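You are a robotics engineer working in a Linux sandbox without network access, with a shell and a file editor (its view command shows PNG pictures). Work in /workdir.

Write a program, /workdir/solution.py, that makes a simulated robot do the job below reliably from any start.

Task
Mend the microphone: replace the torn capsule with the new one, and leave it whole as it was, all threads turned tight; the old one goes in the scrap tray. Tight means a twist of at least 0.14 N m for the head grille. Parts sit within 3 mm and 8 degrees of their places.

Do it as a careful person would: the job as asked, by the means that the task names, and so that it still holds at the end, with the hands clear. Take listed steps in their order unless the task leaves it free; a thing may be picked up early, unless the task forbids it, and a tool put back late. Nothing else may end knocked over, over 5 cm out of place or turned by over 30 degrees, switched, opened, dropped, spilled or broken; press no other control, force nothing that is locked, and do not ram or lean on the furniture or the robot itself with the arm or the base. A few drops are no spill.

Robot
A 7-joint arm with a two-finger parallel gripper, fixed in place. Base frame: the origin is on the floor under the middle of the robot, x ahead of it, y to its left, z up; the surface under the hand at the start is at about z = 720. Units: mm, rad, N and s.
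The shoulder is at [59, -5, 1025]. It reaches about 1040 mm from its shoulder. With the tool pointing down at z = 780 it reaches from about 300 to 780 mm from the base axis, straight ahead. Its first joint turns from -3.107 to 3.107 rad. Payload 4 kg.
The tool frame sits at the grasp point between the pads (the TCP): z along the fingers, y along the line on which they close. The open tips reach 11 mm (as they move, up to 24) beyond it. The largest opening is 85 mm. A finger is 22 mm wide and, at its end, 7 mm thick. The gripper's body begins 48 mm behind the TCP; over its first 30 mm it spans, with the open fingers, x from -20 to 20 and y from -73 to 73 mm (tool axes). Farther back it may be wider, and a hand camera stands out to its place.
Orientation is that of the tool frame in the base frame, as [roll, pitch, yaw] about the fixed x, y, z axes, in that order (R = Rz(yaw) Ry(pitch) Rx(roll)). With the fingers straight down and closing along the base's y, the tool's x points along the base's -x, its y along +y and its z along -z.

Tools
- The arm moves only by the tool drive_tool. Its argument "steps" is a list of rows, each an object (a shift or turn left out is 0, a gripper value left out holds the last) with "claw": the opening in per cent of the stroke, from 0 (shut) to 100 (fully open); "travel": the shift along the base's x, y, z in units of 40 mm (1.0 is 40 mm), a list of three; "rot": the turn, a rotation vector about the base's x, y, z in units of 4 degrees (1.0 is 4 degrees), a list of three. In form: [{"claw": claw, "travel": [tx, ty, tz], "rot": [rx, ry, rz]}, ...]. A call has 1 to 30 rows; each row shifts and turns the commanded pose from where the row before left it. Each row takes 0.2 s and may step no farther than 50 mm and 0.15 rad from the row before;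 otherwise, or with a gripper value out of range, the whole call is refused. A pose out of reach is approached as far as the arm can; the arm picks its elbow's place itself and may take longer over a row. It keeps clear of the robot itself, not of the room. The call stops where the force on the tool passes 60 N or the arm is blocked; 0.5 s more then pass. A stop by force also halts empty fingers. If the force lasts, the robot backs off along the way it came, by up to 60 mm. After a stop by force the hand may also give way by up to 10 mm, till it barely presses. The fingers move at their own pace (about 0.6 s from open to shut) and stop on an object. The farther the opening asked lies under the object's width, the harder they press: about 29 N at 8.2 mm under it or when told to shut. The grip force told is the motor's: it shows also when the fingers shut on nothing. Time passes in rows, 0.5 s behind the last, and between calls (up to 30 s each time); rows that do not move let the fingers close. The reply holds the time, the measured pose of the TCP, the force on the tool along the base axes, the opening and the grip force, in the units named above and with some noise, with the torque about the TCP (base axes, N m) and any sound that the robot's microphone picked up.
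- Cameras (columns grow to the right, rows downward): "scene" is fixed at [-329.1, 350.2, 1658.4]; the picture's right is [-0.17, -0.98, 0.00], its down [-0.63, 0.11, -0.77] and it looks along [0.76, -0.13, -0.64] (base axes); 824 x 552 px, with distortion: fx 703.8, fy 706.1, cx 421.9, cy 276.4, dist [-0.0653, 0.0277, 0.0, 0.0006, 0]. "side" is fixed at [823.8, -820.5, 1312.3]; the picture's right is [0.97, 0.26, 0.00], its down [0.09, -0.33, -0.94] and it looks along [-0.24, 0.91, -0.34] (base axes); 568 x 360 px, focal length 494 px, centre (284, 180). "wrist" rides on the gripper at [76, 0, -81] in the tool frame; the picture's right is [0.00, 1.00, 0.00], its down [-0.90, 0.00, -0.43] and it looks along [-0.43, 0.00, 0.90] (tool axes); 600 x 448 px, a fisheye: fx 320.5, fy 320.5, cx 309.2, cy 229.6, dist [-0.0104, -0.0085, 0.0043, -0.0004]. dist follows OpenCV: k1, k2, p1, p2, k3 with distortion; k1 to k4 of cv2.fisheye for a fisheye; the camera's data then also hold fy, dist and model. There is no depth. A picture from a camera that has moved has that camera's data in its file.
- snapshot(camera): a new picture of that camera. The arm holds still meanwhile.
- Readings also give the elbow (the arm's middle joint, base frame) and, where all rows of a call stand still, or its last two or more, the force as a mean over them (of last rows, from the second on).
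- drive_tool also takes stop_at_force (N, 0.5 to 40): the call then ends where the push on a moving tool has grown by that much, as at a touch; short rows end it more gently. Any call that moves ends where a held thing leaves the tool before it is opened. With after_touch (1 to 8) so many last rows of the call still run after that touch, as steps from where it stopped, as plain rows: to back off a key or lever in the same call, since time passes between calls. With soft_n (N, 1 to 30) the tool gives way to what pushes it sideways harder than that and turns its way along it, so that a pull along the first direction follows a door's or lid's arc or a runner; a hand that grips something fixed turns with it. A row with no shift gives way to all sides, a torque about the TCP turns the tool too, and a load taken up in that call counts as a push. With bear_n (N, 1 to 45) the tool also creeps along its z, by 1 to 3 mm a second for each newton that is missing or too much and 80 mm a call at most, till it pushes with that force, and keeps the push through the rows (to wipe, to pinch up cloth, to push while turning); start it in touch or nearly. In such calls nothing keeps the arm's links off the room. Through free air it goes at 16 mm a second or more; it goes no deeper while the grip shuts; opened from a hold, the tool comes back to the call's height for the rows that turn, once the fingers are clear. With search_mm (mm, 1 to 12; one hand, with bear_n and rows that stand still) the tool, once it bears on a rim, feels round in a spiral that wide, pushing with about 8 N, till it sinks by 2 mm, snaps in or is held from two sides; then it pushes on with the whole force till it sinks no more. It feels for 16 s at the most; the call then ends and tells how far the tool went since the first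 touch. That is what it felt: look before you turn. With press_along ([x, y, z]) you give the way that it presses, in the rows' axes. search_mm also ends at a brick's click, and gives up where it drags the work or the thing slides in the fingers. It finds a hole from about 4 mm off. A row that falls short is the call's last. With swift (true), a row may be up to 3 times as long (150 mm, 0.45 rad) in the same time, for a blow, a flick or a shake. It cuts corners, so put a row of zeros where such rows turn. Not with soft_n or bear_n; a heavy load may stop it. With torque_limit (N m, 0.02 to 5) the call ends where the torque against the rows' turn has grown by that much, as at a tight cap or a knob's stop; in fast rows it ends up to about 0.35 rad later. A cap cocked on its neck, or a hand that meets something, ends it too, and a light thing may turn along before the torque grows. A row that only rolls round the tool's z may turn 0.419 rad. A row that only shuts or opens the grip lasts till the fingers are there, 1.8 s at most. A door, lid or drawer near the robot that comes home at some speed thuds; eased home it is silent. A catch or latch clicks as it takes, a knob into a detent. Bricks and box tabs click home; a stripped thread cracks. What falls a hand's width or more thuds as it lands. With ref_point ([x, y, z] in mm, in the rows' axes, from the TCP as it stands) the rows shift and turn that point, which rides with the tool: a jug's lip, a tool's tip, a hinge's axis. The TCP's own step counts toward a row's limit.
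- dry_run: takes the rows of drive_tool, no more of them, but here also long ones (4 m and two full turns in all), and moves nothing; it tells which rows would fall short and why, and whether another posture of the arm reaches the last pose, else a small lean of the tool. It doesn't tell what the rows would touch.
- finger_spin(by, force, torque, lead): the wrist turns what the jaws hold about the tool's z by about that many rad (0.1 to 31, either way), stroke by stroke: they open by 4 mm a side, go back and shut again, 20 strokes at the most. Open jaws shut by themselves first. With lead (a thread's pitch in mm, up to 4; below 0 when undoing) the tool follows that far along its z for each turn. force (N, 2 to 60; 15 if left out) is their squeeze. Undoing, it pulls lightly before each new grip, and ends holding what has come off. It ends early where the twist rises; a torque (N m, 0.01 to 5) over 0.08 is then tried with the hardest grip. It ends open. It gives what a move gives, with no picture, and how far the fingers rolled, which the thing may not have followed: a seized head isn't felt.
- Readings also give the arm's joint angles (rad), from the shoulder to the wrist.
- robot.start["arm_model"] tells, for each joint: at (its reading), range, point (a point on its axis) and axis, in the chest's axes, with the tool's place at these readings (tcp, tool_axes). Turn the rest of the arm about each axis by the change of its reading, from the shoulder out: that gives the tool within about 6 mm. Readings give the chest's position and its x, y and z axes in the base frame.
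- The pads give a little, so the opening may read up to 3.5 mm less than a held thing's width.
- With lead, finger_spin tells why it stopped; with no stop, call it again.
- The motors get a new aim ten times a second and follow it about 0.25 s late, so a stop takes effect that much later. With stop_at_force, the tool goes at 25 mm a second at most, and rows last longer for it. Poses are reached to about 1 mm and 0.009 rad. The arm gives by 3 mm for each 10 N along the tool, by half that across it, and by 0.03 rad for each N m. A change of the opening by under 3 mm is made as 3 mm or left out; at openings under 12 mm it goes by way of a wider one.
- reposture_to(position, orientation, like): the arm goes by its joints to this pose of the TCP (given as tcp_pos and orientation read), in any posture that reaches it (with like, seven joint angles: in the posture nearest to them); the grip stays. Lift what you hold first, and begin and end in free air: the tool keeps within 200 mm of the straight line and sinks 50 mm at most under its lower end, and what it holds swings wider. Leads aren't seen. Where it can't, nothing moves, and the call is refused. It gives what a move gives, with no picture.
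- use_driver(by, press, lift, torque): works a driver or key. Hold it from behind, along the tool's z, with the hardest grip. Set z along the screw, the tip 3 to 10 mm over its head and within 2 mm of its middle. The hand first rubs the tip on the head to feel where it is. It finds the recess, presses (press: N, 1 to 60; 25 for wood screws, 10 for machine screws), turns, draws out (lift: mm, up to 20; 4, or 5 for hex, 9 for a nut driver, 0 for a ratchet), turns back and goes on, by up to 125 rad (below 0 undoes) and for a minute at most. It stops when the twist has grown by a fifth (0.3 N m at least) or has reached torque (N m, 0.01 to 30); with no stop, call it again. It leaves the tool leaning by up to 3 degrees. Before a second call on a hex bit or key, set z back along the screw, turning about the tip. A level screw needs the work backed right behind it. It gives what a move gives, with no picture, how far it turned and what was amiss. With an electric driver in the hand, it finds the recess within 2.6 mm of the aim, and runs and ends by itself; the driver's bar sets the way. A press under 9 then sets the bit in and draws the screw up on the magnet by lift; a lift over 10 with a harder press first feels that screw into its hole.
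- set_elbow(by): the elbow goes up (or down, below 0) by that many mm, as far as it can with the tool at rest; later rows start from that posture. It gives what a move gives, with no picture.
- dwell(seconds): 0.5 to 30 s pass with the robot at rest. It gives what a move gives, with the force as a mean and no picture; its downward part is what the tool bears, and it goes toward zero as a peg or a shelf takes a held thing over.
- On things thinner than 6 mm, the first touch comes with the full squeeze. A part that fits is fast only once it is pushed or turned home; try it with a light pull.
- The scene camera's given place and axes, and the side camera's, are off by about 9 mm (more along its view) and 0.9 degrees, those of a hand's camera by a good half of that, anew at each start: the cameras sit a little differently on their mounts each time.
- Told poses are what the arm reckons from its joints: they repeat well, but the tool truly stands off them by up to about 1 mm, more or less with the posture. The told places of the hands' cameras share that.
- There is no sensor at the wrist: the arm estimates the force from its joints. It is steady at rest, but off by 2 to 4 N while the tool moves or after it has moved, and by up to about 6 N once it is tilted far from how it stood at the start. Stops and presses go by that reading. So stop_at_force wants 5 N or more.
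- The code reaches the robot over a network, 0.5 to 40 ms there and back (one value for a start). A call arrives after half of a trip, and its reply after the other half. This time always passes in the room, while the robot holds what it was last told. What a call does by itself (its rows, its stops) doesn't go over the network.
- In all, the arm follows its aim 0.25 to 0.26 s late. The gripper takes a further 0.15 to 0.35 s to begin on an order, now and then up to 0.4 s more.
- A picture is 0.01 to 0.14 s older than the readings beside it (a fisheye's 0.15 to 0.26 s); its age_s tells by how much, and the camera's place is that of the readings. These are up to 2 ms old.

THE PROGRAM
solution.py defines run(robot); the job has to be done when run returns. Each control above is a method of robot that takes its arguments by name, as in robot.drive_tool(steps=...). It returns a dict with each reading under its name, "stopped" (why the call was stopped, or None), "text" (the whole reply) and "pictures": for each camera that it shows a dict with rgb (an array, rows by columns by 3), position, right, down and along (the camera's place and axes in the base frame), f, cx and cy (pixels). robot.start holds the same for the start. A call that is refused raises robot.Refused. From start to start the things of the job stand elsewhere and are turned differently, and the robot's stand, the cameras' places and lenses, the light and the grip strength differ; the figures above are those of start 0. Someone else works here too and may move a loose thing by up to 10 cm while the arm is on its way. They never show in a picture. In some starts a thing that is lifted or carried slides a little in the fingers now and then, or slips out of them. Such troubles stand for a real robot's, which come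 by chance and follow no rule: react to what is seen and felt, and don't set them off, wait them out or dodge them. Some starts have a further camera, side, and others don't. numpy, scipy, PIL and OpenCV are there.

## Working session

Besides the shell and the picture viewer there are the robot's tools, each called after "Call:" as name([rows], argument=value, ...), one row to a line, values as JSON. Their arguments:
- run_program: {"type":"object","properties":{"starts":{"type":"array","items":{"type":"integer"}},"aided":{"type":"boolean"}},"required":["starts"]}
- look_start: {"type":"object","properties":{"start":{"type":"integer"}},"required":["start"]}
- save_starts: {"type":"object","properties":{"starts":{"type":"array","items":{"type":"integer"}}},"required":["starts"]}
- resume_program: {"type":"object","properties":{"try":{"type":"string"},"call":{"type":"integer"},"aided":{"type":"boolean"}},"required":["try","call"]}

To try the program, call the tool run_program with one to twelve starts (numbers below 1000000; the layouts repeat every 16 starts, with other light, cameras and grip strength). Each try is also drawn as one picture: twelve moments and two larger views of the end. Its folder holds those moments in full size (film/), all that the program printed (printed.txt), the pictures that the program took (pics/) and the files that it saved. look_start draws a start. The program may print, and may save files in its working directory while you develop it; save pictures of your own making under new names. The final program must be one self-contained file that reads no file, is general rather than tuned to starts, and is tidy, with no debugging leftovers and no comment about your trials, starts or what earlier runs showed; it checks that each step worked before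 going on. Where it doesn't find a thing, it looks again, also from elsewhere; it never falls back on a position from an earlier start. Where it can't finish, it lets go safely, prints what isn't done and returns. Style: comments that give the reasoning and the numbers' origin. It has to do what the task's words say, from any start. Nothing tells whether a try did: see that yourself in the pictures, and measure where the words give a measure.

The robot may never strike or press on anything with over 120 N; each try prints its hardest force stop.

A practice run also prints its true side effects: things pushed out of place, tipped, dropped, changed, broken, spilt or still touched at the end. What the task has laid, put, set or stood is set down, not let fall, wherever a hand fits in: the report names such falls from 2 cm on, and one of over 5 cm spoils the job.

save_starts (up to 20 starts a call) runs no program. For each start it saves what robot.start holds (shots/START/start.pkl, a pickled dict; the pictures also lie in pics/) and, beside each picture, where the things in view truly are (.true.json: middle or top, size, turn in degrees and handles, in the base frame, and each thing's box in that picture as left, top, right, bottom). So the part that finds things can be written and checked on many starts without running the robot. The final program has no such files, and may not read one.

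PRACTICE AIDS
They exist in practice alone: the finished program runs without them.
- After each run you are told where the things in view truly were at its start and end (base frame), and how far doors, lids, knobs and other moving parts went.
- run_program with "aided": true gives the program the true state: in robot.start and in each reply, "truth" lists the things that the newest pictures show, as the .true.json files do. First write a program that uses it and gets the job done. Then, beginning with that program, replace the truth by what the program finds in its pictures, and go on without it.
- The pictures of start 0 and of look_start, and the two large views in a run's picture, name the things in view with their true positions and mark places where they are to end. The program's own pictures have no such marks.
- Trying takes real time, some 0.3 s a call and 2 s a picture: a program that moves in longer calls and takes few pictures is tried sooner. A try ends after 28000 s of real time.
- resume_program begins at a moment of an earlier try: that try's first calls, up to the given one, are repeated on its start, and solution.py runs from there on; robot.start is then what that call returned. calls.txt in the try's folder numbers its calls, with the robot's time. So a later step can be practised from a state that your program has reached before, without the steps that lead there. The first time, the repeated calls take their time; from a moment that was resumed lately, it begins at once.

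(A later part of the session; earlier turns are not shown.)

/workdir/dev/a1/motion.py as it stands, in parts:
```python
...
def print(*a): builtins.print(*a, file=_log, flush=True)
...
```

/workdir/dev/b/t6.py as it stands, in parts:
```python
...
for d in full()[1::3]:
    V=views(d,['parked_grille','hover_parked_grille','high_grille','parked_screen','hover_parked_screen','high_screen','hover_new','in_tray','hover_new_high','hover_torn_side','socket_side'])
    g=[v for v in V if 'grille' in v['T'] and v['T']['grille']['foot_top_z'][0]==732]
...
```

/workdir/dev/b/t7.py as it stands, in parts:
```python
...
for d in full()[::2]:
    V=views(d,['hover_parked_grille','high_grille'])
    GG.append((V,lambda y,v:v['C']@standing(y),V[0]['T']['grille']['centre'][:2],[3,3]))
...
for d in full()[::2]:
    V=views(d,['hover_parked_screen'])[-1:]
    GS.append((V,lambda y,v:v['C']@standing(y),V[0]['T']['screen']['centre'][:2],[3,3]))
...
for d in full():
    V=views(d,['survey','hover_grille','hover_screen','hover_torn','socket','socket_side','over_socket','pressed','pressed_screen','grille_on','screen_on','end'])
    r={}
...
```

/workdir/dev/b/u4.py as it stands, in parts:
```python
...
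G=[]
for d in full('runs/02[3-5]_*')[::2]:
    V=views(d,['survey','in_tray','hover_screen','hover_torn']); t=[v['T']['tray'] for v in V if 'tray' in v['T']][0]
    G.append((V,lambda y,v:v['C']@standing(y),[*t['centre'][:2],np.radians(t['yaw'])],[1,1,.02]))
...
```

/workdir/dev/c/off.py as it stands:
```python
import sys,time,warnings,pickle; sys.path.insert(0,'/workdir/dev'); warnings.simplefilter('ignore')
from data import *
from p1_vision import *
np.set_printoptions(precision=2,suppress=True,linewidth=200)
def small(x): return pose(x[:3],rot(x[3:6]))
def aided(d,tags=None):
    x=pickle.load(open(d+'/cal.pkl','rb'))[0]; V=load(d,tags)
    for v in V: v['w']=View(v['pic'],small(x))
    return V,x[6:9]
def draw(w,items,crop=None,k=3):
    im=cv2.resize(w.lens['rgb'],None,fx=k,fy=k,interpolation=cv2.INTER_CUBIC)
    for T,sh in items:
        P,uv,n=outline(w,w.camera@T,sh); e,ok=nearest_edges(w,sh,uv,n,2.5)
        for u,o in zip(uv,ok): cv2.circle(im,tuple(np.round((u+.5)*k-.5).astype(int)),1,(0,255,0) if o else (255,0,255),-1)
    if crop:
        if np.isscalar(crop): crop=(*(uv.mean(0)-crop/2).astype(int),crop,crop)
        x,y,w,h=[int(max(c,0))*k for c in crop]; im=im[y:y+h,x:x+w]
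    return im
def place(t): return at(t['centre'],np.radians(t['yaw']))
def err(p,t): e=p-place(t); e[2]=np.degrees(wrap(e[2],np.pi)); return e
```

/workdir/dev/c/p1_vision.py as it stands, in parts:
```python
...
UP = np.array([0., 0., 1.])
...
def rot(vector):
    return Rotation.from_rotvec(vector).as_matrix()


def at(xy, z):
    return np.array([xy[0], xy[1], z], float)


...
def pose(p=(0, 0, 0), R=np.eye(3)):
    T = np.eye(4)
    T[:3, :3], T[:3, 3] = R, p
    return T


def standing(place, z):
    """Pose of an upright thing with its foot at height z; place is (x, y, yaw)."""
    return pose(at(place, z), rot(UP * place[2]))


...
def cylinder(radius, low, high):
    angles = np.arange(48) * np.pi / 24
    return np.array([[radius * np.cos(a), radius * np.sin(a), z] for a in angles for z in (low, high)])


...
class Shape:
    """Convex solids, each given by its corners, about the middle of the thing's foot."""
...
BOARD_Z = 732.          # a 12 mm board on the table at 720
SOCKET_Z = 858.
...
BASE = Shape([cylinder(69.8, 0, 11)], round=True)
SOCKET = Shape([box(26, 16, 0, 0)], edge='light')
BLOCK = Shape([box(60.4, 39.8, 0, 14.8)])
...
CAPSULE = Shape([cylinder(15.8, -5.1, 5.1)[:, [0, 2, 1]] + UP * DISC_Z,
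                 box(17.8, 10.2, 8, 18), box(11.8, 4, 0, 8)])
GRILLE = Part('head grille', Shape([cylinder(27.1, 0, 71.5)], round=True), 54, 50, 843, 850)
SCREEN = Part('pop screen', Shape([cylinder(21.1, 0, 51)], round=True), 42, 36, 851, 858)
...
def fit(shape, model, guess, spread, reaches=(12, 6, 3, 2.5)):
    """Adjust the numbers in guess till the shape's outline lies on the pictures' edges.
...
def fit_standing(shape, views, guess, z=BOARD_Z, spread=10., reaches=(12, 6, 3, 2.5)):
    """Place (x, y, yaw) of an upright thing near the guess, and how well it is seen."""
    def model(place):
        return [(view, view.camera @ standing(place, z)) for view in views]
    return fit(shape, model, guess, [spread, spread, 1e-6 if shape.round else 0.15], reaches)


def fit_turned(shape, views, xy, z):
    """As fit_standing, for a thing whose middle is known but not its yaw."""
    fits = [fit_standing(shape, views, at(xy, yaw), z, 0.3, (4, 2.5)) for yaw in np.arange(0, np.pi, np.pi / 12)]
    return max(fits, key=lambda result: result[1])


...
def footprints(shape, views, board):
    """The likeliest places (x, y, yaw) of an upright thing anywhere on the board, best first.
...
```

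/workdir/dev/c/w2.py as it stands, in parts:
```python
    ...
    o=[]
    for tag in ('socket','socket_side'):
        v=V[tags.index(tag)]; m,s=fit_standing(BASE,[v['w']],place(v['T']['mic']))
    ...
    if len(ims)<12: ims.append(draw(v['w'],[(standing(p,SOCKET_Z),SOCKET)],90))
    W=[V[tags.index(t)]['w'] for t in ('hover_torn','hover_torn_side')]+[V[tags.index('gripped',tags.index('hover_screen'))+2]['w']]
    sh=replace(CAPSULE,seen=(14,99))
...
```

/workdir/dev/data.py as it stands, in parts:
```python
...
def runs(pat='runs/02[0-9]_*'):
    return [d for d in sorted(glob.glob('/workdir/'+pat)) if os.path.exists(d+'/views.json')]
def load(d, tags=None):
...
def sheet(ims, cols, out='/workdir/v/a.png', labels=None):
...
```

View /workdir/v/a.png

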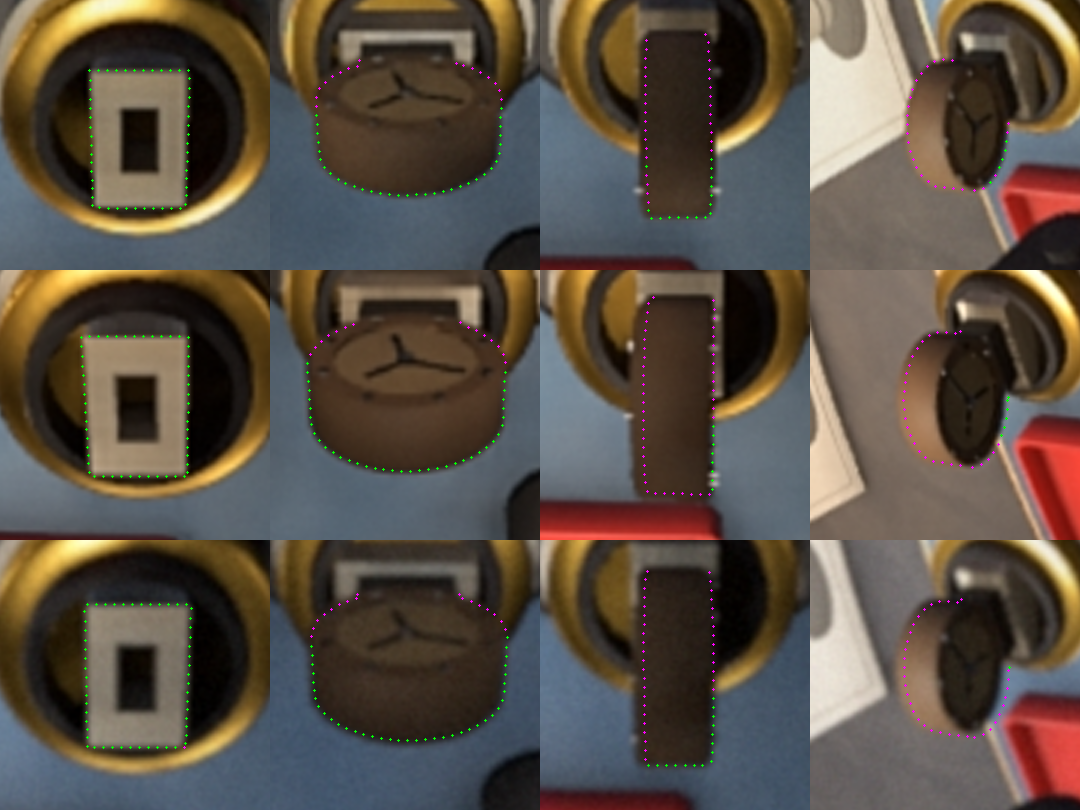

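```bash
cd /workdir/dev/c && cat > w3.py <<'E'
from off import *
from dataclasses import replace
D=[]
for d in runs('runs/02[3-5]_*'):
    V,b=aided(d); tags=[v['tag'] for v in V]
    if 'socket' not in tags: continue
    o=[];r=[]
    for tag in ('socket','socket_side'):
        v=V[tags.index(tag)]; m,s=fit_standing(BASE,[v['w']],place(v['T']['mic']))
        p,s2=fit_standing(SOCKET,[v['w']],m,SOCKET_Z,2,(3,2.5)); r.append((m[:2],p[:2],v['R'][:2,0]))
    dx=r[0][2]-r[1][2]
    D.append([(r[0][k]-r[1][k])@dx/2 for k in (0,1)])
    for tt in (['hover_torn'],['hover_torn_side'],['hover_torn','hover_torn_side']):
        W=[V[tags.index(t)]['w'] for t in tt]
        m,s=fit_standing(BASE,W,m)
        p,s=fit_turned(SOCKET,W,m,SOCKET_Z); o+=[err(p,v['T']['mic'])[2].round(1),s.round(2),'|']
    print(d[-11:],*o)
print('bias along tool x base, socket',np.mean(D,0),np.std(D,0))
E
python w3.py
cat > w4.py <<'E'
from off import *
from dataclasses import replace
for d in runs('runs/02[3-5]_*')[::2]:
    V,b=aided(d); tags=[v['tag'] for v in V]
    if 'high_grille' not in tags: continue
    o=[]
    for n,part,tt in (('screen',SCREEN,['high_screen']),('screen',SCREEN,['hover_torn','hover_torn_side']),('grille',GRILLE,['high_grille']),('grille',GRILLE,['hover_parked_grille']),('screen',SCREEN,['high_grille','pressed_screen'])):
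        U=[V[tags.index(t)] for t in tt]; W=[u['w'] for u in U]
        T={}
        for v in V[:tags.index(tt[0])+1]: T.update(v['T'])
        c=footprints(part.shape,W,b); f=[fit_standing(part.shape,W,p) for p in c]
        o+=[n,err(f[0][0],T[n])[:2].round(1),np.array([x[1] for x in f])]
    print(d[-11:],*o)
E
python w4.py
```

```text
/023_start2 -0.8 0.55 | -0.7 0.46 | 0.8 0.52 |
/023_start4 0.4 0.58 | 0.6 0.55 | 0.4 0.53 |
/023_start5 -0.2 0.69 | -0.2 0.4 | -2.4 0.35 |
/023_start7 0.4 0.62 | 0.7 0.57 | 0.4 0.59 |
/023_start8 0.5 0.59 | -0.3 0.62 | 1.6 0.49 |
/023_start9 0.3 0.55 | 0.0 0.52 | 0.0 0.53 |
024_start11 -0.4 0.57 | -0.1 0.62 | -0.5 0.58 |
024_start12 -0.3 0.62 | -1.3 0.61 | -1.6 0.44 |
024_start13 3.1 0.45 | 0.6 0.65 | 0.5 0.63 |
024_start14 -2.6 0.54 | -0.6 0.62 | -0.4 0.57 |
024_start15 1.2 0.5 | -0.9 0.55 | -0.2 0.56 |
024_start16 -2.3 0.43 | -0.6 0.54 | 0.9 0.44 |
024_start17 0.1 0.66 | -0.2 0.63 | 0.0 0.61 |
025_start10 -0.3 0.65 | -0.6 0.69 | 0.3 0.56 |
025_start18 -1.1 0.53 | -1.8 0.48 | -1.4 0.49 |
025_start19 0.2 0.71 | -0.4 0.42 | -0.0 0.65 |
025_start20 -3.4 0.48 | 0.4 0.63 | -0.0 0.37 |
025_start21 0.4 0.69 | -1.2 0.6 | -0.3 0.61 |
025_start22 -0.1 0.6 | -0.0 0.72 | -0.1 0.6 |
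025_start23 0.0 0.52 | -0.4 0.43 | 0.8 0.43 |
025_start24 0.0 0.52 | -0.0 0.51 | 0.3 0.52 |
025_start25 1.1 0.55 | 1.0 0.54 | 1.3 0.45 |
025_start26 0.6 0.62 | -2.3 0.3 | -0.7 0.43 |
025_start27 0.2 0.62 | -1.9 0.56 | -0.3 0.59 |
025_start28 0.3 0.51 | -1.3 0.46 | 3.0 0.36 |
bias along tool x base, socket [ 0.27 -0.51] [0.41 0.57]
/023_start2 screen [ 1.  -0.3] [1.   0.25 0.29] screen [142.4  13.9] [0.2  0.67 0.24] grille [ 1.9 -0.8] [0.94 0.1  0.26] grille [ 1.6 -0.4] [0.78 0.15 0.1 ] screen [  81.1 -114.4] [0.1  0.14 0.1 ]
/023_start5 screen [-0.8  0.7] [1.   0.02 0.02] screen [115.2 -88.6] [0.16 0.65 0.3 ] grille [-1.3 -0.3] [0.94 0.12 0.09] grille [-1.1  0.2] [0.72 0.15 0.02] screen [ -24.7 -139.3] [0.07 0.22 0.14]
/023_start8 screen [-0.2 -0.3] [1.   0.02 0.23] screen [140.7  12.2] [0.17 0.65 0.12] grille [ 0.3 -0.6] [0.91 0.1  0.2 ] grille [-0.1  0.6] [0.72 0.17 0.01] screen [  78.4 -115.1] [0.09 0.19 0.06]
024_start12 screen [-0.4  0.5] [1.   0.04 0.25] screen [139.8  13.7] [0.17 0.67 0.17] grille [-0.2  0.5] [0.95 0.15 0.21] grille [-0.7  1.2] [0.65 0.14 0.01] screen [  81.3 -114.9] [0.07 0.13 0.12]
024_start14 screen [-0.5  0.9] [1.   0.02 0.26] screen [140.1  14.5] [0.19 0.67 0.16] grille [0.3 1.3] [0.87 0.13 0.3 ] grille [-0.4  1.4] [0.69 0.14 0.02] screen [  83.7 -112.7] [0.07 0.19 0.11]
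024_start16 screen [ 0.3 -0.8] [0.97 0.04 0.27] screen [141.2  13.9] [0.15 0.63 0.23] grille [ 0.9 -0.7] [0.94 0.11 0.25] grille [0.2 0.2] [0.7  0.15 0.01] screen [  83.1 -114.9] [0.08 0.08 0.09]
025_start19 screen [1.3 0.7] [1.   0.02 0.19] screen [145.9  20.7] [0.16 0.68 0.28] grille [0.8 0.1] [0.88 0.15 0.23] grille [0.2 0.4] [0.69 0.16 0.01] screen [  84.2 -113.3] [0.09 0.2  0.07]
025_start23 screen [ 1.8 -0.5] [1.   0.02 0.21] screen [145.5  15.9] [0.12 0.66 0.12] grille [ 2.2 -0.7] [0.9  0.12 0.21] grille [ 1.8 -0.1] [0.7  0.16 0.01] screen [  82.8 -114.2] [0.08 0.1  0.1 ]
025_start27 screen [ 1.2 -0.1] [1.   0.02 0.18] screen [-0.  -0.7] [0.67 0.18 0.27] grille [ 1.4 -0.8] [0.78 0.12 0.23] grille [ 0.7 -0.2] [0.69 0.15 0.02] screen [-178.3   -6.5] [0.24 0.07 0.08]
```

```bash
cd /workdir/dev/c && cat > w5.py <<'E'
from off import *
from dataclasses import replace
ims=[]
for part,n,tag,top in ((SCREEN,'screen','hover_parked_screen',12),(GRILLE,'grille','hover_parked_grille',14)):
  O=[]
  for d in runs('runs/02[3-5]_*'):
    V,b=aided(d); tags=[v['tag'] for v in V]
    if 'hover_parked_grille' not in tags: continue
    i=tags.index('gripped',tags.index(tag)); g=V[i]; h=V[i-1]
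    p,s0=fit_standing(part.shape,[h['w']],place(h['T'][n]))
    tool=pose(g['p'],g['R']); hold=np.linalg.inv(tool)@standing(p,BOARD_Z); o=[*hold[:2,3]]
    hold[:2,3]=0
    sh=replace(part.shape,seen=(-1,top))
    for v in V[i+1:i+3]:
        T=v['w'].camera@pose(v['p'],v['R'])
        x,s=fit(sh,lambda x:[(v['w'],T@pose(at(x,0))@hold)],[0,0],[3,1]); o+=[*x,s]
        if len(O) in (2,11,17): ims.append(draw(v['w'],[(pose(v['p'],v['R'])@pose(at(x,0))@hold,sh)],(220,170,180,120),2))
    O.append(o)
  O=np.array(O); print(n,'hover xy, low xys, high xys'); print(O.mean(0),O.std(0)); print('x low-hover',(O[:,2]-O[:,0]).std(),'high-low',(O[:,5]-O[:,2])); print(O[:,4],O[:,7])
sheet(ims,4)
E
python w5.py
```

```text
screen hover xy, low xys, high xys
[-0.4  -0.28 -0.68 -0.15  0.97 -0.9  -0.24  0.76] [0.77 0.85 0.85 0.7  0.05 0.78 0.67 0.05]
x low-hover 0.21510507516717772 high-low [-0.34 -0.14 -0.47 -0.16 -0.38 -0.54  0.    0.19  0.01 -0.16 -0.13 -0.42 -0.26 -0.21 -0.44 -0.18 -0.31 -0.33 -0.12  0.21 -0.25 -0.36]
[1.   1.   0.95 1.   0.98 0.81 0.98 1.   1.   0.98 0.98 1.   1.   0.81 0.98 0.98 1.   0.98 0.98 0.98 1.   1.  ] [0.78 0.77 0.8  0.72 0.76 0.67 0.75 0.78 0.75 0.72 0.83 0.79 0.75 0.65 0.76 0.78 0.72 0.77 0.8  0.78 0.87 0.79]
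grille hover xy, low xys, high xys
[ 0.16 -0.14  0.24  0.05  0.47  0.27 -0.28  0.72] [0.92 0.96 1.03 0.64 0.1  1.09 0.7  0.04]
x low-hover 0.6834517329791129 high-low [-0.42 -0.13 -0.5  -0.1   0.11 -0.15 -0.29 -0.08 -0.24 -0.18 -0.36 -0.27 -0.29  0.24  3.18 -0.08 -0.55  2.65 -0.31 -0.34 -0.7  -0.35]
[0.66 0.31 0.44 0.39 0.5  0.72 0.45 0.45 0.52 0.44 0.42 0.48 0.39 0.52 0.52 0.44 0.56 0.26 0.48 0.57 0.33 0.37] [0.73 0.64 0.72 0.71 0.73 0.81 0.69 0.7  0.67 0.67 0.76 0.71 0.77 0.74 0.84 0.67 0.71 0.74 0.7  0.69 0.7  0.71]
```

```bash
cd /workdir/dev/c && cat > w6.py <<'E'
from off import *
from dataclasses import replace
for part,n,tag,top,rs in ((SCREEN,'screen','hover_parked_screen',12,(20.6,20.8,21,21.2)),(GRILLE,'grille','hover_parked_grille',14,(26.8,27.1,27.4))):
  O=[]
  for d in runs('runs/02[3-5]_*'):
    V,b=aided(d); tags=[v['tag'] for v in V]
    if 'hover_parked_grille' not in tags: continue
    i=tags.index('gripped',tags.index(tag)); g=V[i]; h=V[i-1]; o=[]
    for r in rs:
        p,s0=fit_standing(Shape([cylinder(r,0,part.shape.height)],True),[h['w']],place(h['T'][n]))
        tool=pose(g['p'],g['R']); hold=np.linalg.inv(tool)@standing(p,BOARD_Z)
        sh=Shape([cylinder(r,0,50)],True,(-1,top)); q=[hold[0,3],s0]
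        for v in V[i+1:i+3]:
            T=v['w'].camera@pose(v['p'],v['R'])
            x,s=fit(sh,lambda x:[(v['w'],T@pose(at(x,0))@hold)],[0,0],[3,1]); q+=[x[0],s]
        o.append(q)
    O.append(o)
  print(n,rs); print(np.median(O,0))
O=[]
for d in runs('runs/02[3-5]_*'):
    V,b=aided(d); tags=[v['tag'] for v in V]
    if 'lifted' not in tags: continue
    i=tags.index('lifted'); g=V[i-1]; v=V[i+1]; h=V[i-2]
    p,s=fit_standing(BLOCK,[h['w']],place(h['T']['new']))
    hold=np.linalg.inv(pose(g['p'],g['R']))@standing(p,738); o=[hold[1,3]]
    T=v['w'].camera@pose(v['p'],v['R'])
    for top,sy in ((24,.3),(24,1.5),(99,1.5)):
        x,s=fit(replace(CAPSULE,seen=(-1,top)),lambda x:[(v['w'],T@pose(at(x,0))@hold@pose(UP*30,rot([0,x[2],0]))@pose(-UP*30))],[0,0,0],[2,sy,.1]); o+=[*x[:2],np.degrees(x[2]),s]
    if v['T']['new']['tilt']<5: O.append(o)
print(np.mean(O,0),np.std(O,0),np.min(O,0),np.max(O,0),sep='\n')
E
python w6.py
```

```text
screen (20.6, 20.8, 21, 21.2)
[[ 0.1   0.61  0.05  0.8  -0.11  0.76]
 [-0.07  0.93 -0.01  0.93 -0.22  0.77]
 [-0.14  1.   -0.21  0.98 -0.43  0.77]
 [-0.17  0.94 -0.47  1.   -0.66  0.77]]
grille (26.8, 27.1, 27.4)
[[ 0.2   0.71  0.55  0.4   0.28  0.7 ]
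 [ 0.25  0.71  0.11  0.48 -0.03  0.74]
 [ 0.31  0.62 -0.39  0.55 -0.52  0.78]]
[-0.03 -0.05 -0.01  0.    0.96 -0.05 -0.01  0.    0.96 -0.14 -0.02 -0.02  0.39]
[0.79 0.31 0.25 0.92 0.03 0.31 0.46 0.37 0.02 0.43 0.46 0.32 0.02]
[-1.73 -0.8  -0.47 -2.75  0.84 -0.8  -1.01 -0.97  0.92 -1.43 -1.02 -0.98  0.36]
[1.15 0.47 0.51 2.02 1.   0.46 1.07 1.01 1.   0.46 1.07 0.42 0.45]
```

```bash
cd /workdir && python - <<'E'
import pickle,numpy as np
for i in (0,3,5,9,14):
    s=pickle.load(open('/workdir/shots/%d/start.pkl'%i,'rb'))
    m=s['arm_model']; print(s['chest position'],s['chest axes'][0],s['tcp_pos'],s['joint angles'])
print(m)
E
```

```text
[0.1, -0.0, 1024.8] [1.0, 0.0002, 0.0] [437.4, 140.2, 1132.0] [-0.171, 0.286, -0.737, 1.323, 0.19, 1.606, 2.604]
[-0.0, -0.0, 1024.8] [1.0, 0.0002, 0.0] [481.8, 250.7, 1043.9] [0.297, 0.476, -0.394, 1.281, 0.18, 1.419, 2.463]
[-0.1, -0.1, 1024.7] [1.0, 0.0, 0.0] [111.3, -359.1, 1096.4] [-1.424, 0.12, 0.009, 1.566, 0.0, 1.456, -1.709]
[0.1, -0.1, 1024.8] [1.0, 0.0002, 0.0] [135.1, 439.7, 1052.5] [1.344, 0.335, -0.079, 1.429, 0.026, 1.377, 1.719]
[-0.2, 0.0, 1024.9] [1.0, 0.0, 0.0] [463.0, -153.3, 1083.6] [0.068, 0.311, 0.618, 1.412, -0.178, 1.477, -2.595]
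{'at': [0.06859, 0.31084, 0.61732, 1.41215, -0.17837, 1.47655, -2.59443], 'range': [[-3.05433, 3.05433], [-2.19911, 2.19911], [-3.05433, 3.05433], [0.03491, 2.53073], [-3.05433, 3.05433], [-2.04204, 2.04204], [-3.05433, 3.05433]], 'point': [[60.0, 0.0, -128.4], [60.4, -5.4, 0.0], [125.0, -7.3, 200.3], [192.4, 2.5, 399.5], [373.1, -99.2, 378.4], [463.5, -153.6, 368.2], [463.3, -153.4, 200.7]], 'axis': [[0.0, 0.0, 1.0], [-0.0686, 0.9976, 0.0], [-0.3052, -0.021, -0.9521], [0.4939, 0.8513, -0.1771], [-0.8522, 0.5144, 0.0959], [0.5167, 0.8562, -0.0005], [0.0018, -0.0005, 1.0]], 'slides': [False, False, False, False, False, False, False], 'tcp': [463.0, -153.3, 58.7], 'tool_axes': [[-1.0, -0.0041, 0.0018], [-0.0041, 1.0, 0.0005], [-0.0018, 0.0005, -1.0]]}
```

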